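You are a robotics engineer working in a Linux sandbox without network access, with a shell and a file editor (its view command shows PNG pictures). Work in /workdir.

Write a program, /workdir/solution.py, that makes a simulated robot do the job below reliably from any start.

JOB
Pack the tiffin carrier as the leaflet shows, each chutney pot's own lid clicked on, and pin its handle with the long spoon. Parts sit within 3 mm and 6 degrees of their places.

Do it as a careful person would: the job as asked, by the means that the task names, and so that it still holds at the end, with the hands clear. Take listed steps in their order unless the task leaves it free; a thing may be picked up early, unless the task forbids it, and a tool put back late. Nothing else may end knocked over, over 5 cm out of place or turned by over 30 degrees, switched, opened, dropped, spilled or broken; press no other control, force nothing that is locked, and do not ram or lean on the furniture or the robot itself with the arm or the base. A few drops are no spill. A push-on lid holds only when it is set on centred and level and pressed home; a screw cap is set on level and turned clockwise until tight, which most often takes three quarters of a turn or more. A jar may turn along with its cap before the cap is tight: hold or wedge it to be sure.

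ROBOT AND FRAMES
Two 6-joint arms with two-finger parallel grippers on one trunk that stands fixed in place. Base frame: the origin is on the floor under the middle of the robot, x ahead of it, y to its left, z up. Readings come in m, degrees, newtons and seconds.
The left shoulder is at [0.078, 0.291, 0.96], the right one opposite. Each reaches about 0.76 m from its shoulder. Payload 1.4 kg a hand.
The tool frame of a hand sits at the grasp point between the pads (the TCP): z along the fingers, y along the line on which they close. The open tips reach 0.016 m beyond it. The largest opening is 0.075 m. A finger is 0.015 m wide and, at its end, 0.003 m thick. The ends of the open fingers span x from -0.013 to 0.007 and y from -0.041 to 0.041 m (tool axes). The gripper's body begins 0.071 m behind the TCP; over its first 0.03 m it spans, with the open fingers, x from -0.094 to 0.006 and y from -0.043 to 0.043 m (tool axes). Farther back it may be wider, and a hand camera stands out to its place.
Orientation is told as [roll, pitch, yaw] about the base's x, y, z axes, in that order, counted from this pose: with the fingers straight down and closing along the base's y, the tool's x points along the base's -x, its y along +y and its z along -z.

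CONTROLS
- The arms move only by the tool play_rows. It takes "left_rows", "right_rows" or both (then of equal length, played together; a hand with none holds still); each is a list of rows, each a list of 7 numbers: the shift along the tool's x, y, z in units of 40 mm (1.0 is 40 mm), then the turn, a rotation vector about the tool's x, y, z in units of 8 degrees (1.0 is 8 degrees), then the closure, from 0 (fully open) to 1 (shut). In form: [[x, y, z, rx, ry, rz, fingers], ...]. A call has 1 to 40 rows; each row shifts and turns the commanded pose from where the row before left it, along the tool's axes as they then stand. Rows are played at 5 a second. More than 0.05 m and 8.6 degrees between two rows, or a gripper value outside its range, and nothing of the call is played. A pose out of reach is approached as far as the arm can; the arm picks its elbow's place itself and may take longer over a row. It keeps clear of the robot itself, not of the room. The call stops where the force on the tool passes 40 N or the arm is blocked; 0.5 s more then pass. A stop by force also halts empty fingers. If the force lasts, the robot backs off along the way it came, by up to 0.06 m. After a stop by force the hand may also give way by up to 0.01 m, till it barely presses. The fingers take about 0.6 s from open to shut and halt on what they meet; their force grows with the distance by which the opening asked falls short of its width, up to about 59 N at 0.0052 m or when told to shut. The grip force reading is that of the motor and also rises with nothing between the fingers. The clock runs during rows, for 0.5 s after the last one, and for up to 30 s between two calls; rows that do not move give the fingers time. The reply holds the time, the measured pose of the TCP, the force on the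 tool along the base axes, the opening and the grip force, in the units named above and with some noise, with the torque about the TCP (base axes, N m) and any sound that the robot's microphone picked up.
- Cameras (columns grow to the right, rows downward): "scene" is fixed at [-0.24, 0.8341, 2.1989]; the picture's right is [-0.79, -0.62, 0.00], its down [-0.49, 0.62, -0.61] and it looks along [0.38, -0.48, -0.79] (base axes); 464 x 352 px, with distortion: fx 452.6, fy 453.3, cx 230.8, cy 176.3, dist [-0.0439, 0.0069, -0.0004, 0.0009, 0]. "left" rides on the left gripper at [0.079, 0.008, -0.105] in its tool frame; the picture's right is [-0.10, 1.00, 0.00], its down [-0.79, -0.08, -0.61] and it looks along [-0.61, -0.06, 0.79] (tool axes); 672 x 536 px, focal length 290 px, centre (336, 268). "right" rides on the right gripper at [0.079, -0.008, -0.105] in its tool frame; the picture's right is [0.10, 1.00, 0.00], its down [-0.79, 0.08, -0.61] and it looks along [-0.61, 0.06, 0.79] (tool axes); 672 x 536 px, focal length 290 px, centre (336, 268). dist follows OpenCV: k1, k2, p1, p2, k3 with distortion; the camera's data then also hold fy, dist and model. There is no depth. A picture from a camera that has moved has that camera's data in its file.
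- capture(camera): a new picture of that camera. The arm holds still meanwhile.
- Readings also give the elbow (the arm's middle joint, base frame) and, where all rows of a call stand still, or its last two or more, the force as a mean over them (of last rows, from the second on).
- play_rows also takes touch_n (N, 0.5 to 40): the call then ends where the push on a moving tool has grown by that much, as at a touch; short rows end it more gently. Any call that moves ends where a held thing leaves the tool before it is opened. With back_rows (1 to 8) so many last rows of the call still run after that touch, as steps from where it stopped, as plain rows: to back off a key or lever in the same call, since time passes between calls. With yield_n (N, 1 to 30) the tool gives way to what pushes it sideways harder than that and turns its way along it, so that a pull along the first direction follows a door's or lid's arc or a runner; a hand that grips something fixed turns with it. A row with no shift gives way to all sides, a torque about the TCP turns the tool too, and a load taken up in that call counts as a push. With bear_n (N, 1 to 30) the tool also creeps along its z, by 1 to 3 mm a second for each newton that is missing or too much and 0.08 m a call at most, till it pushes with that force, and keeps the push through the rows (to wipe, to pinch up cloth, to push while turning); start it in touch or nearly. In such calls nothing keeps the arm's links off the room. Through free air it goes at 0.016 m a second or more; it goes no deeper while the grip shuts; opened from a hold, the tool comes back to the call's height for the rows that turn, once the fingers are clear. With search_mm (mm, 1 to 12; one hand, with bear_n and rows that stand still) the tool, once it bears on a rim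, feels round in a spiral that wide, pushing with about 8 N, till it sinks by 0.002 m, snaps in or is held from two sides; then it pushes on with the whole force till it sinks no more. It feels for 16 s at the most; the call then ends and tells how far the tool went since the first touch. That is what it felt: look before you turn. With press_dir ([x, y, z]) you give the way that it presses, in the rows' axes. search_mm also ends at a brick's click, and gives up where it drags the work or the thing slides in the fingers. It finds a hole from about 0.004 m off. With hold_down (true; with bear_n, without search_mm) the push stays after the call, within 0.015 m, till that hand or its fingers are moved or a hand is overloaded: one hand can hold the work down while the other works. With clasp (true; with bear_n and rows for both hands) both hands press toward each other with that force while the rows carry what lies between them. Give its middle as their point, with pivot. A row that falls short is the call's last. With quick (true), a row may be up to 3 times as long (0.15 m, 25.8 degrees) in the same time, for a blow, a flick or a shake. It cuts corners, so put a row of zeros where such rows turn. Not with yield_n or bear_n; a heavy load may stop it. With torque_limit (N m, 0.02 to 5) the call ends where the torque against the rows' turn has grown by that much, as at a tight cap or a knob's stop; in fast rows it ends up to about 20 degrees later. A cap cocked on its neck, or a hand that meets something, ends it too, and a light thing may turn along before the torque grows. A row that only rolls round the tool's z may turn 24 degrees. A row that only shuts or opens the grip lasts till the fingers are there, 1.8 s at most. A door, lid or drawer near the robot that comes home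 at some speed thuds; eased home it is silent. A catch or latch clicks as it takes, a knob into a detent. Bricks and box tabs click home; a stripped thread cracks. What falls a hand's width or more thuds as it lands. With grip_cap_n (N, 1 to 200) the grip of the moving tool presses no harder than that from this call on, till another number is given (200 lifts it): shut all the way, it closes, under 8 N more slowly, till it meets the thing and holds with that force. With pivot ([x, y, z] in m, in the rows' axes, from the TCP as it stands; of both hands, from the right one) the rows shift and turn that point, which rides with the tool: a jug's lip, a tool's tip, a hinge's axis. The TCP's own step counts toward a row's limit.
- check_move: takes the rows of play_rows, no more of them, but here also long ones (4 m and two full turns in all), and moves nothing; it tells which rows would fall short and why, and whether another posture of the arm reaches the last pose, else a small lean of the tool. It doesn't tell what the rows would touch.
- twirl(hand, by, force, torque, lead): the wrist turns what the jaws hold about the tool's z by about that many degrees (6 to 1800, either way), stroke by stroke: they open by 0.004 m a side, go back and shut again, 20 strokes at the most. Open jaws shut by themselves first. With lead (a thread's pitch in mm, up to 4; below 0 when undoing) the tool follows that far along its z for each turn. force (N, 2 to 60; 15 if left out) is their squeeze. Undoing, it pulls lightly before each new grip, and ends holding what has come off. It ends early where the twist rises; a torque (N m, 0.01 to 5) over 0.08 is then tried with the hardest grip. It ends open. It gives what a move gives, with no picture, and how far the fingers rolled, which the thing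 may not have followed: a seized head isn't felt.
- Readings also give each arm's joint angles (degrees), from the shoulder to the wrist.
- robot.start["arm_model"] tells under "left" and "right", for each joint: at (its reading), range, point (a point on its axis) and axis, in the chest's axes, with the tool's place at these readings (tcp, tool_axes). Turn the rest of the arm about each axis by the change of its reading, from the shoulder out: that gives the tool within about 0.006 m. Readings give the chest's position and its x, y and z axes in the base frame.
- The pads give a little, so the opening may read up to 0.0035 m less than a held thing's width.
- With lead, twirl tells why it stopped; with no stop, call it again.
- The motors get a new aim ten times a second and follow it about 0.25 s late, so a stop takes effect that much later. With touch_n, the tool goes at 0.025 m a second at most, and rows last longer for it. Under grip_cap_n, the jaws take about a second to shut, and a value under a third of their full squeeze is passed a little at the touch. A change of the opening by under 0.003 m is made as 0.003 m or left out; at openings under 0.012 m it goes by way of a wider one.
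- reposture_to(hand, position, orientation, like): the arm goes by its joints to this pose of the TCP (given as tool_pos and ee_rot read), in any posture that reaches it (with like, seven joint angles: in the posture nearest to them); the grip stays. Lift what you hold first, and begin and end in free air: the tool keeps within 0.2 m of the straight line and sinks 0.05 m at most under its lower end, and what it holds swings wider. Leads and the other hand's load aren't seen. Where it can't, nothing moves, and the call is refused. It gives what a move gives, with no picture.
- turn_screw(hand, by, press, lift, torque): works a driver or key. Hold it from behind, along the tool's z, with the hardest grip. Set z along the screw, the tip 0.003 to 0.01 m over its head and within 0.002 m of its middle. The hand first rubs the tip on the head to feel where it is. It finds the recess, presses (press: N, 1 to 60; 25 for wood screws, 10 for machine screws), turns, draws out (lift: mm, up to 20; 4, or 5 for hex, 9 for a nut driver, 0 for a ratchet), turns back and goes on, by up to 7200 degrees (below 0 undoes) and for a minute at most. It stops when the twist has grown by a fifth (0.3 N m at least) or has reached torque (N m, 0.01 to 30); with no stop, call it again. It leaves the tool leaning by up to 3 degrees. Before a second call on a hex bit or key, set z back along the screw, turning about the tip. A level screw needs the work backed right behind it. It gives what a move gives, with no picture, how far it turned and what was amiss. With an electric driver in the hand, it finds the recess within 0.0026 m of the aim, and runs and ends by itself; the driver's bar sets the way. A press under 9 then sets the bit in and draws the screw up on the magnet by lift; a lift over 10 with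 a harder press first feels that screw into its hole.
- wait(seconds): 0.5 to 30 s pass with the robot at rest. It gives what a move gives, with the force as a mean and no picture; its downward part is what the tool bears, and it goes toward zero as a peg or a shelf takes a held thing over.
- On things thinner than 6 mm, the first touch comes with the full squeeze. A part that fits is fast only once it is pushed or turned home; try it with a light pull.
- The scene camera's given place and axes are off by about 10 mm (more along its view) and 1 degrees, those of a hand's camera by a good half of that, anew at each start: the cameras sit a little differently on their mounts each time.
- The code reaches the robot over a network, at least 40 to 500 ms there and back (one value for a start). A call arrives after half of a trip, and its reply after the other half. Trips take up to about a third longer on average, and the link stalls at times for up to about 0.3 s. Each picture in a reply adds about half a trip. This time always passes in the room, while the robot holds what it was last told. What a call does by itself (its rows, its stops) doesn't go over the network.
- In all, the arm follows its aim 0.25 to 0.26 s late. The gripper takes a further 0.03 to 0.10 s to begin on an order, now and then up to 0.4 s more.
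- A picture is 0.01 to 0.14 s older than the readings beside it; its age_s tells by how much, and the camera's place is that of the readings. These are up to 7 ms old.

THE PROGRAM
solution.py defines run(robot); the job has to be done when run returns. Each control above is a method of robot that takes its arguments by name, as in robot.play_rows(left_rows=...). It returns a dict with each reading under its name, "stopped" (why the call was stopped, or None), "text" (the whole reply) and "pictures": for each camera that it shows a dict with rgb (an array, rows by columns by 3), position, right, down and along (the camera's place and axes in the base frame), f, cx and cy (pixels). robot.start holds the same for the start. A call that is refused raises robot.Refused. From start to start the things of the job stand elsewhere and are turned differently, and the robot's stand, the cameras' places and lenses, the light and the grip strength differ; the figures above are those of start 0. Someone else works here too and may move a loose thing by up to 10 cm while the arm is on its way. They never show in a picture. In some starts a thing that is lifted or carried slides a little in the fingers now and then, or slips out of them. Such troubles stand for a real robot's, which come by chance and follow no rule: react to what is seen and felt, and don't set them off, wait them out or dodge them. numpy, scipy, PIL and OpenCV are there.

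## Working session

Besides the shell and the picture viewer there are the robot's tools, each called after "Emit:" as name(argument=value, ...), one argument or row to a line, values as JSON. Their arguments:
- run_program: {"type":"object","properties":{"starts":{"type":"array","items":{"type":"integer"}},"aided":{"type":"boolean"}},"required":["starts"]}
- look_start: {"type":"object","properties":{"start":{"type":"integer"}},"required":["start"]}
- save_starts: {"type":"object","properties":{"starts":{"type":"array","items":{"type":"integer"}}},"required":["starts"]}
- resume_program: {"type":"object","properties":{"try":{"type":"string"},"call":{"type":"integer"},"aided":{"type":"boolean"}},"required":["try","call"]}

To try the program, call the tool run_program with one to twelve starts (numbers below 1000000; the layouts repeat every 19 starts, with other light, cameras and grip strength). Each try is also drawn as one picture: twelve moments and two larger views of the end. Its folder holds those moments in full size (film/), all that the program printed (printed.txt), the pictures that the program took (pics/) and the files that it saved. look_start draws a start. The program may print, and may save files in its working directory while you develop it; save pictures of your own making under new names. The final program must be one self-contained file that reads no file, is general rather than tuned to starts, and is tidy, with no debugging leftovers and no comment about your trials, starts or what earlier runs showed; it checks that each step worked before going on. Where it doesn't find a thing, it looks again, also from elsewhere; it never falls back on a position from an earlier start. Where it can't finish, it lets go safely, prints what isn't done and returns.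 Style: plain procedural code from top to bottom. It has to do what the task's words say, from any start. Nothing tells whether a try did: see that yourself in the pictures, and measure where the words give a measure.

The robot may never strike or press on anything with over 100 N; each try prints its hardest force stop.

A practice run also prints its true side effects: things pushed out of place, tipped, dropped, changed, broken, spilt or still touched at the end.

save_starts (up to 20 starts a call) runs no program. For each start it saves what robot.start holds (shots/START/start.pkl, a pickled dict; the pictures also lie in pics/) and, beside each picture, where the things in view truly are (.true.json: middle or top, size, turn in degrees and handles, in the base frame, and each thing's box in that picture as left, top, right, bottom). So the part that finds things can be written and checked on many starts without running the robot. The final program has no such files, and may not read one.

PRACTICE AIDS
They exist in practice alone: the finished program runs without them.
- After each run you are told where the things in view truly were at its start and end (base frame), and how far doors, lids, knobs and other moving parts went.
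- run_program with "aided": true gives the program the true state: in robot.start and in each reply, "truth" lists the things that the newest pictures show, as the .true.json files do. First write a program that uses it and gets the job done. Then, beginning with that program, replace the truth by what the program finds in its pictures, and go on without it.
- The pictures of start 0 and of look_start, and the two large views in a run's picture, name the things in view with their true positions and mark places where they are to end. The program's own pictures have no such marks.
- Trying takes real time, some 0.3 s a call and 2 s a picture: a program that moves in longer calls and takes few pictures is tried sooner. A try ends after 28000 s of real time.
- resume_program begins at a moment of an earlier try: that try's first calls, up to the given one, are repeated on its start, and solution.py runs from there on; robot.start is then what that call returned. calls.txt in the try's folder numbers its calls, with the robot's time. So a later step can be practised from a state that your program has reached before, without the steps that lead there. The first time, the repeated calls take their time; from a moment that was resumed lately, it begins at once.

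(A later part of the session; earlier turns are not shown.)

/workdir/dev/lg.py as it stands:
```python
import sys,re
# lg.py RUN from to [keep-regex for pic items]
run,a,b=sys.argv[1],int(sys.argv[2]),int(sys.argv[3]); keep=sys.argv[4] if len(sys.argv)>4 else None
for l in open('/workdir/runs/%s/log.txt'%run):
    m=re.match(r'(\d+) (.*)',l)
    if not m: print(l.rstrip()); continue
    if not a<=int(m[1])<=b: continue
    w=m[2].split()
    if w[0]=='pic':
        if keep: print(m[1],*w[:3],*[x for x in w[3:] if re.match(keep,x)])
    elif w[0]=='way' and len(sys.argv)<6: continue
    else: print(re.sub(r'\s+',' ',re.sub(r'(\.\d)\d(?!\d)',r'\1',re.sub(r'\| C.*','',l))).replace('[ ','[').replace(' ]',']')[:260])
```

Emit:
run_program(
  starts=[19,28,33,34,35,37,25,27],
  aided=true,
)

```text
start 19: the program ran to its end; ended at 1281 s after 628 calls; force stops 0; side effects: none; picture: runs/020_start19/film.png
truly, at the start (base frame, m): tiffin carrier middle [0.554, 0.008, 0.826], turned -104.0 degrees; idli middle [0.449, -0.188, 0.753], turned -88.0 degrees; idli middle [0.452, -0.264, 0.753], turned -88.0 degrees; idli middle [0.455, -0.34, 0.753], turned -88.0 degrees; idli middle [0.459, -0.416, 0.753], turned -88.0 degrees; steel tier middle [0.425, 0.367, 0.767], turned -88.0 degrees; steel tier middle [0.591, 0.372, 0.767], turned -88.0 degrees; mint chutney pot middle [0.553, 0.253, 0.757], turned -88.0 degrees; tomato chutney pot middle [0.555, 0.177, 0.757], turned -88.0 degrees; vada middle [0.536, -0.203, 0.754], turned -88.0 degrees; vada middle [0.54, -0.298, 0.754], turned -88.0 degrees; vada middle [0.544, -0.393, 0.754], turned -88.0 degrees; tiffin lid middle [0.43, 0.211, 0.757], turned -88.0 degrees; carrying handle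 middle [0.632, -0.294, 0.777], turned -88.0 degrees; long tiffin spoon middle [0.387, -0.304, 0.754], turned -88.0 degrees; green pot lid middle [0.633, 0.256, 0.749], turned -88.0 degrees
truly, at the end (base frame, m): tiffin carrier middle [0.404, -0.002, 0.826], turned -80.0 degrees; steel tier middle [0.404, -0.003, 0.804], turned -149.0 degrees; steel tier middle [0.405, -0.003, 0.845], turned -113.0 degrees; tiffin lid middle [0.405, -0.002, 0.876], turned -117.0 degrees; carrying handle middle [0.404, -0.001, 0.905], turned -80.0 degrees; long tiffin spoon middle [0.407, -0.02, 0.897], turned -79.0 degrees; brown tray middle [0.512, 0.292, 0.747], turned -88.0 degrees; purple tray middle [0.522, -0.299, 0.747], turned -88.0 degrees; dishcloth middle [0.556, -0.596, 0.759], its own corners [[0.515, -0.574, 0.741], [0.511, -0.653, 0.747], [0.653, -0.644, 0.742], [0.7, -0.521, 0.741]], 27% lying open
Mishap: the right hand has no free way
Mishap: the left arm fell short
Mishap: the left arm fell short
The carrier is packed and pinned.
real 1410 cpu 111 pics 204

start 28: the program ran to its end; ended at 1406 s after 669 calls; force stops 0; side effects: none; picture: runs/020_start28/film.png
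truly, at the start (base frame, m): tiffin carrier middle [0.507, 0.107, 0.826], turned -114.0 degrees; idli middle [0.4, -0.078, 0.753], turned -88.0 degrees; idli middle [0.402, -0.154, 0.753], turned -88.0 degrees; idli middle [0.404, -0.23, 0.753], turned -88.0 degrees; idli middle [0.406, -0.306, 0.753], turned -88.0 degrees; steel tier middle [0.387, 0.477, 0.767], turned -91.0 degrees; steel tier middle [0.553, 0.474, 0.767], turned -91.0 degrees; mint chutney pot middle [0.509, 0.357, 0.757], turned -91.0 degrees; tomato chutney pot middle [0.507, 0.281, 0.757], turned -91.0 degrees; vada middle [0.486, -0.094, 0.754], turned -88.0 degrees; vada middle [0.489, -0.189, 0.754], turned -88.0 degrees; vada middle [0.492, -0.284, 0.754], turned -88.0 degrees; tiffin lid middle [0.384, 0.321, 0.757], turned -91.0 degrees; carrying handle middle [0.581, -0.187, 0.777], turned -88.0 degrees; long tiffin spoon middle [0.336, -0.193, 0.754], turned -88.0 degrees; green pot lid middle [0.589, 0.356, 0.749], turned -91.0 degrees
truly, at the end (base frame, m): tiffin carrier middle [0.354, 0.077, 0.826], turned -80.0 degrees; steel tier middle [0.354, 0.077, 0.804], turned 142.0 degrees; steel tier middle [0.354, 0.077, 0.845], turned -139.0 degrees; tiffin lid middle [0.354, 0.077, 0.876], turned -139.0 degrees; carrying handle middle [0.354, 0.077, 0.905], turned -80.0 degrees; long tiffin spoon middle [0.357, 0.059, 0.897], turned -79.0 degrees; brown tray middle [0.469, 0.398, 0.747], turned -91.0 degrees; purple tray middle [0.471, -0.19, 0.747], turned -88.0 degrees; dishcloth middle [0.506, -0.497, 0.759], its own corners [[0.464, -0.474, 0.741], [0.461, -0.553, 0.747], [0.603, -0.544, 0.742], [0.65, -0.422, 0.741]], 27% lying open
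The carrier is packed and pinned.
real 1521 cpu 122 pics 221

start 33: the program ran to its end; ended at 1412 s after 665 calls; force stops 0; side effects: none; picture: runs/020_start33/film.png
truly, at the start (base frame, m): tiffin carrier middle [0.513, -0.053, 0.826], turned -85.0 degrees; idli middle [0.402, -0.215, 0.753], turned -88.0 degrees; idli middle [0.404, -0.291, 0.753], turned -88.0 degrees; idli middle [0.406, -0.367, 0.753], turned -88.0 degrees; idli middle [0.408, -0.443, 0.753], turned -88.0 degrees; steel tier middle [0.366, 0.297, 0.767], turned -90.0 degrees; steel tier middle [0.532, 0.296, 0.767], turned -90.0 degrees; mint chutney pot middle [0.489, 0.178, 0.757], turned -90.0 degrees; tomato chutney pot middle [0.489, 0.102, 0.757], turned -90.0 degrees; vada middle [0.489, -0.231, 0.754], turned -88.0 degrees; vada middle [0.491, -0.326, 0.754], turned -88.0 degrees; vada middle [0.494, -0.421, 0.754], turned -88.0 degrees; tiffin lid middle [0.365, 0.141, 0.757], turned -90.0 degrees; carrying handle middle [0.583, -0.324, 0.777], turned -88.0 degrees; long tiffin spoon middle [0.338, -0.329, 0.754], turned -88.0 degrees; green pot lid middle [0.569, 0.178, 0.749], turned -90.0 degrees
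truly, at the end (base frame, m): tiffin carrier middle [0.349, -0.031, 0.826], turned -82.0 degrees; steel tier middle [0.349, -0.031, 0.804], turned -154.0 degrees; steel tier middle [0.349, -0.031, 0.845], turned -148.0 degrees; tiffin lid middle [0.349, -0.032, 0.876], turned -120.0 degrees; carrying handle middle [0.349, -0.031, 0.905], turned -82.0 degrees; long tiffin spoon middle [0.351, -0.05, 0.897], turned -82.0 degrees; purple tray middle [0.473, -0.327, 0.747], turned -88.0 degrees; brown tray middle [0.449, 0.218, 0.747], turned -90.0 degrees; dishcloth middle [0.506, -0.646, 0.759], its own corners [[0.465, -0.624, 0.741], [0.461, -0.703, 0.747], [0.603, -0.694, 0.742], [0.65, -0.571, 0.741]], 27% lying open
Mishap: the left arm fell short
The carrier is packed and pinned.
real 1537 cpu 112 pics 216

start 34: the program ran to its end; ended at 1736 s after 777 calls; force stops 0; side effects: none; picture: runs/020_start34/film.png
truly, at the start (base frame, m): tiffin carrier middle [0.518, -0.099, 0.826], turned -86.0 degrees; idli middle [0.401, -0.246, 0.753], turned -91.0 degrees; idli middle [0.401, -0.322, 0.753], turned -91.0 degrees; idli middle [0.4, -0.398, 0.753], turned -91.0 degrees; idli middle [0.399, -0.474, 0.753], turned -91.0 degrees; steel tier middle [0.385, 0.253, 0.767], turned -93.0 degrees; steel tier middle [0.551, 0.245, 0.767], turned -93.0 degrees; mint chutney pot middle [0.503, 0.129, 0.757], turned -93.0 degrees; tomato chutney pot middle [0.5, 0.053, 0.757], turned -93.0 degrees; vada middle [0.487, -0.266, 0.754], turned -91.0 degrees; vada middle [0.486, -0.361, 0.754], turned -91.0 degrees; vada middle [0.485, -0.456, 0.754], turned -91.0 degrees; tiffin lid middle [0.378, 0.097, 0.757], turned -93.0 degrees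; carrying handle middle [0.578, -0.362, 0.777], turned -91.0 degrees; long tiffin spoon middle [0.333, -0.358, 0.754], turned -91.0 degrees; green pot lid middle [0.583, 0.125, 0.749], turned -93.0 degrees
truly, at the end (base frame, m): tiffin carrier middle [0.373, -0.092, 0.826], turned -67.0 degrees; steel tier middle [0.373, -0.091, 0.845], turned -120.0 degrees; steel tier middle [0.373, -0.091, 0.804], turned -137.0 degrees; tiffin lid middle [0.374, -0.092, 0.876], turned -108.0 degrees; carrying handle middle [0.373, -0.092, 0.905], turned -67.0 degrees; long tiffin spoon middle [0.332, -0.352, 0.754], turned -92.0 degrees; purple tray middle [0.469, -0.36, 0.747], turned -91.0 degrees; brown tray middle [0.465, 0.171, 0.747], turned -93.0 degrees; dishcloth middle [0.506, -0.697, 0.759], its own corners [[0.464, -0.674, 0.741], [0.461, -0.753, 0.747], [0.603, -0.744, 0.742], [0.65, -0.622, 0.741]], 27% lying open
Mishap: something is in the right hand's way
Mishap: something is in the right hand's way
Mishap: the spoon is not where it was carried to
Mishap: the right arm fell short
Mishap: the right arm cannot reach
Mishap: the right arm cannot reach
Mishap: the right arm cannot reach
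Mishap: the right arm cannot reach
Not in place: spoon
real 2042 cpu 115 pics 232

start 35: the program ran to its end; ended at 1570 s after 770 calls; force stops 0; side effects: none; picture: runs/020_start35/film.png
truly, at the start (base frame, m): tiffin carrier middle [0.526, -0.068, 0.826], turned -85.0 degrees; idli middle [0.457, -0.227, 0.753], turned -93.0 degrees; idli middle [0.454, -0.303, 0.753], turned -93.0 degrees; idli middle [0.451, -0.379, 0.753], turned -93.0 degrees; idli middle [0.447, -0.455, 0.753], turned -93.0 degrees; steel tier middle [0.425, 0.317, 0.767], turned -91.0 degrees; steel tier middle [0.591, 0.314, 0.767], turned -91.0 degrees; mint chutney pot middle [0.547, 0.197, 0.757], turned -91.0 degrees; tomato chutney pot middle [0.546, 0.121, 0.757], turned -91.0 degrees; vada middle [0.543, -0.25, 0.754], turned -93.0 degrees; vada middle [0.538, -0.345, 0.754], turned -93.0 degrees; vada middle [0.534, -0.44, 0.754], turned -93.0 degrees; tiffin lid middle [0.422, 0.161, 0.757], turned -91.0 degrees; carrying handle middle [0.63, -0.349, 0.777], turned -93.0 degrees; long tiffin spoon middle [0.385, -0.337, 0.754], turned -93.0 degrees; green pot lid middle [0.627, 0.196, 0.749], turned -91.0 degrees
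truly, at the end (base frame, m): tiffin carrier middle [0.407, -0.03, 0.826], turned -79.0 degrees; steel tier middle [0.407, -0.03, 0.845], turned -131.0 degrees; steel tier middle [0.407, -0.029, 0.804], turned -127.0 degrees; tiffin lid middle [0.407, -0.03, 0.876], turned -119.0 degrees; carrying handle middle [0.407, -0.03, 0.905], turned -79.0 degrees; long tiffin spoon middle [0.41, -0.049, 0.897], turned -79.0 degrees; purple tray middle [0.52, -0.344, 0.747], turned -93.0 degrees; brown tray middle [0.507, 0.238, 0.747], turned -91.0 degrees; dishcloth middle [0.556, -0.646, 0.759], its own corners [[0.515, -0.624, 0.741], [0.511, -0.703, 0.747], [0.653, -0.694, 0.742], [0.7, -0.571, 0.741]], 27% lying open
Mishap: something is in the right hand's way
The carrier is packed and pinned.
real 1890 cpu 121 pics 235

start 37: the program ran to its end; ended at 1615 s after 664 calls; force stops 0; side effects: none; picture: runs/020_start37/film.png
truly, at the start (base frame, m): tiffin carrier middle [0.524, 0.098, 0.826], turned -115.0 degrees; idli middle [0.452, -0.066, 0.753], turned -90.0 degrees; idli middle [0.452, -0.142, 0.753], turned -90.0 degrees; idli middle [0.452, -0.218, 0.753], turned -90.0 degrees; idli middle [0.452, -0.294, 0.753], turned -90.0 degrees; steel tier middle [0.438, 0.467, 0.767], turned -89.0 degrees; steel tier middle [0.604, 0.468, 0.767], turned -89.0 degrees; mint chutney pot middle [0.563, 0.35, 0.757], turned -89.0 degrees; tomato chutney pot middle [0.564, 0.274, 0.757], turned -89.0 degrees; vada middle [0.538, -0.085, 0.754], turned -90.0 degrees; vada middle [0.538, -0.18, 0.754], turned -90.0 degrees; vada middle [0.538, -0.275, 0.754], turned -90.0 degrees; tiffin lid middle [0.439, 0.311, 0.757], turned -89.0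 degrees; carrying handle middle [0.63, -0.18, 0.777], turned -90.0 degrees; long tiffin spoon middle [0.385, -0.179, 0.754], turned -90.0 degrees; green pot lid middle [0.643, 0.35, 0.749], turned -89.0 degrees
truly, at the end (base frame, m): tiffin carrier middle [0.399, 0.077, 0.826], turned -79.0 degrees; steel tier middle [0.4, 0.078, 0.804], turned 143.0 degrees; steel tier middle [0.4, 0.077, 0.845], turned -109.0 degrees; tiffin lid middle [0.4, 0.077, 0.876], turned -125.0 degrees; carrying handle middle [0.4, 0.077, 0.905], turned -79.0 degrees; long tiffin spoon middle [0.403, 0.058, 0.897], turned -79.0 degrees; brown tray middle [0.523, 0.389, 0.747], turned -89.0 degrees; purple tray middle [0.52, -0.18, 0.747], turned -90.0 degrees; dishcloth middle [0.556, -0.496, 0.759], its own corners [[0.515, -0.474, 0.741], [0.511, -0.553, 0.747], [0.653, -0.544, 0.742], [0.7, -0.421, 0.741]], 27% lying open
Mishap: something was moved during the work on the red pot
The carrier is packed and pinned.
real 1722 cpu 113 pics 213

start 25: the program ran to its end; ended at 1571 s after 672 calls; force stops 0; side effects: none; picture: runs/020_start25/film.png
truly, at the start (base frame, m): tiffin carrier middle [0.554, 0.0, 0.826], turned -110.0 degrees; idli middle [0.45, -0.165, 0.753], turned -89.0 degrees; idli middle [0.451, -0.241, 0.753], turned -89.0 degrees; idli middle [0.453, -0.317, 0.753], turned -89.0 degrees; idli middle [0.454, -0.393, 0.753], turned -89.0 degrees; steel tier middle [0.426, 0.363, 0.767], turned -88.0 degrees; steel tier middle [0.592, 0.37, 0.767], turned -88.0 degrees; mint chutney pot middle [0.555, 0.25, 0.757], turned -88.0 degrees; tomato chutney pot middle [0.558, 0.174, 0.757], turned -88.0 degrees; vada middle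 [0.536, -0.183, 0.754], turned -89.0 degrees; vada middle [0.538, -0.278, 0.754], turned -89.0 degrees; vada middle [0.54, -0.373, 0.754], turned -89.0 degrees; tiffin lid middle [0.432, 0.207, 0.757], turned -88.0 degrees; carrying handle middle [0.63, -0.276, 0.777], turned -89.0 degrees; long tiffin spoon middle [0.385, -0.279, 0.754], turned -89.0 degrees; green pot lid middle [0.635, 0.254, 0.749], turned -88.0 degrees
truly, at the end (base frame, m): tiffin carrier middle [0.404, -0.001, 0.826], turned -80.0 degrees; steel tier middle [0.404, -0.001, 0.804], turned -153.0 degrees; steel tier middle [0.404, 0.0, 0.845], turned -125.0 degrees; tiffin lid middle [0.404, -0.001, 0.876], turned -112.0 degrees; carrying handle middle [0.404, 0.0, 0.905], turned -80.0 degrees; long tiffin spoon middle [0.406, -0.019, 0.897], turned -80.0 degrees; brown tray middle [0.513, 0.289, 0.747], turned -88.0 degrees; purple tray middle [0.52, -0.278, 0.747], turned -89.0 degrees; dishcloth middle [0.556, -0.597, 0.759], its own corners [[0.514, -0.574, 0.741], [0.511, -0.653, 0.747], [0.653, -0.644, 0.742], [0.7, -0.522, 0.741]], 27% lying open
Mishap: the right hand has no free way
Mishap: the right hand has no free way
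Mishap: the right hand has no free way
Mishap: something is in the left hand's way
Mishap: stopped in row 7 (right hand): the held thing left the tool; the commanded pose is now the measured one
Mishap: the left arm fell short
The carrier is packed and pinned.
real 1681 cpu 111 pics 214

start 27: the program ran to its end; ended at 1304 s after 642 calls; force stops 0; side effects: none; picture: runs/020_start27/film.png
truly, at the start (base frame, m): tiffin carrier middle [0.516, 0.049, 0.826], turned -91.0 degrees; idli middle [0.444, -0.1, 0.753], turned -87.0 degrees; idli middle [0.447, -0.176, 0.753], turned -87.0 degrees; idli middle [0.451, -0.252, 0.753], turned -87.0 degrees; idli middle [0.454, -0.327, 0.753], turned -87.0 degrees; steel tier middle [0.422, 0.42, 0.767], turned -87.0 degrees; steel tier middle [0.588, 0.428, 0.767], turned -87.0 degrees; mint chutney pot middle [0.552, 0.308, 0.757], turned -87.0 degrees; tomato chutney pot middle [0.556, 0.232, 0.757], turned -87.0 degrees; vada middle [0.531, -0.115, 0.754], turned -87.0 degrees; vada middle [0.535, -0.21, 0.754], turned -87.0 degrees; vada middle [0.539, -0.305, 0.754], turned -87.0 degrees; tiffin lid middle [0.43, 0.264, 0.757], turned -87.0 degrees; carrying handle middle [0.627, -0.205, 0.777], turned -87.0 degrees; long tiffin spoon middle [0.382, -0.216, 0.754], turned -87.0 degrees; green pot lid middle [0.632, 0.313, 0.749], turned -87.0 degrees
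truly, at the end (base frame, m): tiffin carrier middle [0.396, 0.04, 0.826], turned -79.0 degrees; steel tier middle [0.397, 0.04, 0.845], turned 160.0 degrees; steel tier middle [0.396, 0.04, 0.804], turned -129.0 degrees; tiffin lid middle [0.397, 0.04, 0.876], turned -115.0 degrees; carrying handle middle [0.397, 0.041, 0.905], turned -79.0 degrees; long tiffin spoon middle [0.4, 0.02, 0.897], turned -79.0 degrees; brown tray middle [0.51, 0.346, 0.747], turned -87.0 degrees; purple tray middle [0.517, -0.21, 0.747], turned -87.0 degrees; dishcloth middle [0.556, -0.547, 0.759], its own corners [[0.514, -0.524, 0.741], [0.511, -0.603, 0.747], [0.653, -0.594, 0.742], [0.7, -0.472, 0.741]], 27% lying open
Mishap: the right hand has no grip on the fourth idli
The carrier is packed and pinned.
real 1558 cpu 115 pics 211
```

```bash
cd /workdir/dev; cp -r ../src ../src_020; python3 sm.py 020 12 | cut -c1-330; for r in ../runs/020_*; do echo $r $(awk '/STEP spoon 1/{f=1} f' $r/log.txt | grep -E ' lag ' | awk '{print $3}'); done
```

```text
## 020_start19 628 ===== end clock 1281.4 cpu 111
  err fiid:2.1 seid:0.8 thid:0.7 foid:2.4 fiti:1.0 repo:0.4 grpo:0.4 reca:0.4 grca:0.4 seti:1.4 fiva:1.6 seva:1.3 thva:0.9 lid:1.0 han:1.0 spo:0.2
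  retries {'first idli': 2, 'spoon': 4} snaps 2 moved {'carrier': 1, 'spoon': 2} lost {}
    85 the right hand has no free way{first idli}
    585 !! None ['left hand out of reach, approached as far as the arm can: row 31 (row 31: the arm would meet the other arm; short by{spoon}
    585 the left arm fell short{spoon}
    598 !! None ['left hand out of reach, approached as far as the arm can: row 30 (row 30: the arm would meet the other arm; short by{spoon}
    598 the left arm fell short{spoon}
## 020_start25 672 ===== end clock 1571.1 cpu 111
  err fiid:2.1 seid:1.0 thid:1.3 foid:1.5 fiti:0.0 repo:1.6 grpo:1.8 grca:1.8 seti:1.0 fiva:1.1 seva:0.4 thva:0.6 lid:0.0 han:1.0 spo:1.0
  retries {'first idli': 4, 'second tier': 2, 'spoon': 5} snaps 2 moved {'carrier': 1, 'first tier': 1, 'red cap': 1, 'second tier': 1} lost {'green cap': ['292s']}
    88 the right hand has no free way{first idli}
    89 the right hand has no free way{first idli}
    90 the right hand has no free way{first idli}
    379 something is in the left hand's way{second tier}
    587 !! stopped in row 7 (right hand): the held thing left the tool; the commanded pose is now the measured one ['stopped in row 7 {spoon}
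    587 stopped in row 7 (right hand): the held thing left the tool; the commanded pose is now the measured one{spoon}
    644 !! None ['left hand out of reach, approached as far as the arm can: row 13 (row 13: the arm would meet the other arm; short by{spoon}
    644 the left arm fell short{spoon}
## 020_start27 642 ===== end clock 1303.8 cpu 115
  err fiid:1.1 seid:0.5 thid:1.1 foid:1.8 fiti:0.0 repo:0.7 grpo:0.7 reca:0.7 grca:0.7 seti:1.0 fiva:1.3 seva:1.3 thva:1.2 lid:1.0 han:1.4 spo:2.1
  retries {'first idli': 2, 'fourth idli': 2, 'spoon': 2} snaps 2 moved {'third idli': 1, 'carrier': 1} lost {}
    190 the right hand has no grip on the fourth idli{fourth idli}
## 020_start28 669 ===== end clock 1405.4 cpu 122
  err fiid:0.5 seid:1.1 thid:1.1 foid:1.1 fiti:0.0 repo:0.8 grpo:2.4 grca:2.4 reca:1.6 seti:0.0 fiva:1.1 seva:0.4 thva:1.1 lid:0.0 han:0.0 spo:0.3
  retries {'first idli': 2, 'third idli': 2, 'first vada': 2, 'spoon': 2} snaps 2 moved {'first tier': 1, 'carrier': 4} lost {}
## 020_start33 665 ===== end clock 1412.3 cpu 112
  err fiid:1.1 seid:1.0 thid:1.2 foid:1.6 fiti:0.0 repo:0.6 grpo:1.4 grca:1.4 reca:0.6 seti:0.0 fiva:1.2 seva:1.0 thva:1.8 lid:1.0 han:0.0 spo:1.1
  retries {'first idli': 2, 'first vada': 2, 'spoon': 3} snaps 2 moved {'carrier': 3, 'first tier': 1, 'green pot': 1, 'first vada': 1, 'second vada': 1, 'third vada': 1} lost {}
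    634 !! None ['left hand out of reach, approached as far as the arm can: row 13 (row 13: the arm would meet the other arm; short by{spoon}
    634 the left arm fell short{spoon}
## 020_start34 777 ===== end clock 1735.6 cpu 115
  err fiid:1.8 seid:0.6 thid:0.9 foid:0.9 fiti:1.0 repo:0.6 grpo:1.3 grca:1.3 seti:0.0 fiva:1.2 seva:0.4 thva:0.9 lid:1.0 han:1.0
  retries {'spoon': 6} snaps 2 moved {'spoon': 4, 'carrier': 2} lost {}
    591 something is in the right hand's way{spoon}
    654 something is in the right hand's way{spoon}
    690 the spoon is not where it was carried to{spoon}
    754 !! None ['right hand out of reach, approached as far as the arm can: row 19 (row 19: the arm would meet the other arm; short b{spoon}
    754 the right arm fell short{spoon}
    756 the right arm cannot reach{spoon}
    758 the right arm cannot reach{spoon}
    762 the right arm cannot reach{spoon}
    764 the right arm cannot reach{spoon}
## 020_start35 770 ===== end clock 1569.5 cpu 121
  err fiid:0.4 seid:0.4 thid:1.0 foid:1.5 fiti:1.0 repo:0.6 grpo:1.7 reca:0.6 grca:1.8 seti:1.0 fiva:0.6 seva:1.2 thva:0.8 lid:0.0 han:0.0 spo:1.1
  retries {'first idli': 2, 'third idli': 2, 'first vada': 2, 'second vada': 2, 'spoon': 2} snaps 2 moved {'carrier': 3, 'first tier': 1, 'green pot': 1, 'lid': 1, 'handle': 1, 'spoon': 3} lost {}
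    481 something is in the right hand's way{second vada}
## 020_start37 664 ===== end clock 1615.1 cpu 113
  err fiid:1.4 seid:1.1 thid:0.5 foid:0.5 fiti:1.0 repo:1.6 grpo:0.7 grca:0.7 seti:0.0 fiva:2.3 seva:1.8 thva:0.4 lid:1.0 han:1.0 spo:1.2
  retries {'first idli': 2, 'red pot': 2, 'spoon': 2} snaps 2 moved {'carrier': 1, 'second tier': 1} lost {'lid': ['231f']}
    231 something was moved during the work on the red pot{red pot}
../runs/020_start19 -0.0 0.2 0.2 0.7 -0.6 -1.2
../runs/020_start25 -0.4 0.6 -0.3 -0.8 -1.0 0.0
../runs/020_start27 1.2 0.9 -0.2 -0.3 6.0 -1.0 0.8
../runs/020_start28 0.8 0.7 0.2 -0.1 0.7 -0.6
../runs/020_start33 -1.0 0.7 -1.7 -0.7 0.3 0.8
../runs/020_start34 -1.3 0.8 -0.3 -0.1 5.6 0.7 0.5 6.3 3.4 -0.4 -0.8
../runs/020_start35 -2.0 0.1 -0.9 1.6 4.9 5.7 4.8 4.8 1.4 -0.2
../runs/020_start37 0.5 0.4 -0.8 -0.1 -0.3 0.9
```

```bash
cd /workdir/dev; grep -n 'STEP spoon 1' ../runs/020_start34/log.txt; python3 lg.py 020_start34 528 593 'spo|car' | grep -v travel | cut -c1-170; grep -E '^(57[5-9]|58|59[01])' ../runs/020_start34/moves.txt | awk '$1>100' | sed 's/miss.*err/err/' | cut -c1-110
```

```text
571:536 STEP spoon 1
528 pic 174 left car:0.81:0.8:1
529 settle right 1 [0.0 -0.3 -0.8 0.0 -0.3 -0.7] [-0.0 0.0 -0.0] 
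530 CHECK lined up han true(1.0 -0.2 143.0 t0) mine(0.4 0.0 143.2 t0.1) 
531 lag 0.6 [0. 0. 1.] [0.3 -0.1 0.5] 
532 grip right 28.0 200 -> 27.8 0.0 
533 CHECK opened han true(1.0 -0.2 132.0 t0) mine(0.1 0.3 132.0 t0.0) 
535 pic 175 right car:0.66:1.4:3
536 pic 176 left car:0.8:0.8:1
536 tilt handle 0.4 z 132.5 
536 CHECK inspected lid true(1.0 -0.2 122.5 t0) mine(1.3 1.0 122.9 t0.1) han true(1.0 -0.2 132.0 t0) mine(0.2 0.4 132.2 t0.2) 
536 ===== handle clock 1220.7 cpu 93 
536 STEP spoon 1 
537 grip plan spoon right style/gap,spare x2 [0. 0. 0. 50. 47.3 6. 18.3] 
538 grip right 30.0 200 -> 30.8 0.1 
541 MOVED spoon 0.7 1 
541 pic 177 right spo:0.86:3.1:16
544 pic 178 right spo:0.92:0.6:6
545 settle right 1 [-0.8 0.4 0.1] [0.0 0.1 0.0] 
546 grip right 0.0 200 -> 11.1 57.1 
548 pic 179 right spo:0.88:0.4:24
548 in hand spoon [-0.3 -0.0 0.0] [0.0 -0.1 0.0] 
548 release spoon [0. 0. 0.] 0.1 [] 
552 pic 180 left spo:0.84:1.2:6
554 pic 181 left spo:0.72:1.1:5
555 pic 182 right spo:0.87:1.0:8
555 CHECK top spo true(210.8 2.7 149.8 t1) mine(210.4 2.2 149.3 t0.4) 
557 pic 183 right spo:0.89:0.3:8
558 pic 184 left spo:0.72:1.6:4
561 settle right 3 [0.4 0.6 0.2 0.2 0.6 0.2] [-0. -0.0 -0.0] 
562 CHECK lined up spo true(186.0 0.1 148.8 t0) mine(185.2 0.4 148.2 t0.0) 
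563 lag -1.3 [159. 0. 0.] [0.7 1.4 0.9] 
564 pic 185 right spo:0.89:0.3:7
565 pic 186 left spo:0.73:0.6:3
566 settle right 1 [0.2 -0.4 -0.5 -0. -0.5 0.6] [-0.3 -0.2 -0.0] 
567 CHECK lined up spo true(178.9 0.4 147.8 t1) mine(177.8 0.0 148.1 t0.4) 
568 lag 0.8 [151. 0. 0.] [0.9 -0.6 1.2] 
569 pic 187 right spo:0.88:0.2:6
570 pic 188 left spo:0.71:0.8:3
571 settle right 1 [-0.3 0.2 0.2 0.0 0.2 0.2] [0.0 -0.0 0.1] 
572 CHECK lined up spo true(169.7 0.0 146.8 t1) mine(169.0 -0.1 148.3 t0.1) 
574 lag -0.3 [30.5 0. 0.] [0.3 0.3 0.7] 
575 pic 189 right spo:0.5:0.4:6
576 pic 190 left spo:0.73:1.0:4
578 settle right 2 [-0.8 0.2 -0.2 -0.2 0.3 -0.6] [0.1 0.1 0.1] 
579 CHECK lined up spo true(49.6 -0.7 146.8 t1) mine(48.5 -0.5 147.5 t0.2) 
580 lag -0.1 [22.5 0. 0.] [-0.5 0.0 -0.6] 
581 MOVED spoon 0.3 1 
581 pic 191 right spo:0.7:1.2:44
582 pic 192 left spo:0.77:0.3:19
583 settle right 1 [-0.5 -0.2 0.0 0.4 -0.0 -0.1] [0.0 -0.0 0.3] 
584 CHECK lined up spo true(41.8 0.6 147.8 t1) mine(41.0 -0.1 148.0 t0.1) 
585 lag 5.6 [13. 0. 0.] [0.2 -5.6 -0.0] 
587 MOVED spoon 0.3 3 
587 pic 193 right spo:0.72:2.2:131
588 MOVED spoon 0.5 1 
588 pic 194 left spo:0.69:4.0:60
591 MISHAP something is in the right hand's way 
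591 STEP spoon 2 
592 grip right 0.0 200 -> 11.1 57.3 
577 drive right 1 err [-0.2 -0.6 -0.5] F [ 0.7 -0.8 -0.5] op 10.8 
578 drive right 1 err [-0.4  0.2 -0.6] F [ 2.5  1.5 -0.3] op 10.8 
580 drive right 4 err [-0.5 -0.  -0.6] F [-0.3  0.1 -0.9] op 10.8 
583 drive right 1 err [ 0.2 -0.2 -0.1] F [ 0.4 -0.1 -0.5] op 10.8 
585 drive right 4 err [ 0.3 -5.8 -0.1] F [-1.3 -3.   0.3] op 10.8 
586 drive right 2 err [-0.1  0.5  0. ] F [0.3 0.5 0.1] op 10.8 
589 drive right 13 err [ 4.5  2.6 30. ] F [-0.8 -2.8 13.8] op 11.1 
590 drive right 11 err [ 4.1  2.9 28.5] F [ 0.4 -3.  20.1] op 11.1 
591 drive right 10 err [ 4.2  3.4 28.3] F [ 0.7 -2.9 20.5] op 11.1 
```

```bash
cd /workdir; wc -l src/*.py; ls dev
```

```text
  116 src/a_geometry.py
  107 src/b_shapes.py
  122 src/c_filter.py
  197 src/d_seeing.py
  242 src/e_moving.py
  154 src/f_survey.py
  107 src/g_planning.py
  293 src/h_job.py
 1338 total
an5.py
an7.py
an8.py
b_shapes_param.py
base0.py
build.py
cam.py
cams.pkl
cams1.pkl
dbg.py
e1.py
e2.py
e3.py
e4.py
e5.py
e6.py
e7.py
e8.py
ed.py
ev.py
feas.py
fing.py
fing2.py
fit1.py
fit2.py
kin.py
kin2.py
lay.py
ld.py
leaf.py
lg.py
ly.py
mont.py
mp.py
off.py
oj.py
ov.py
par.json
r1.py
shapefit.py
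sm.py
t1.py
t10.py
t11.py
t12.py
t13.py
t14.py
t15.py
t16.py
t17.py
t18.py
t19.py
t2.py
t20.py
t21.py
t3.py
t4.py
t5.py
t6.py
t7.py
t8.py
t9.py
vis0.py
x1.py
x2.py
z.py
```

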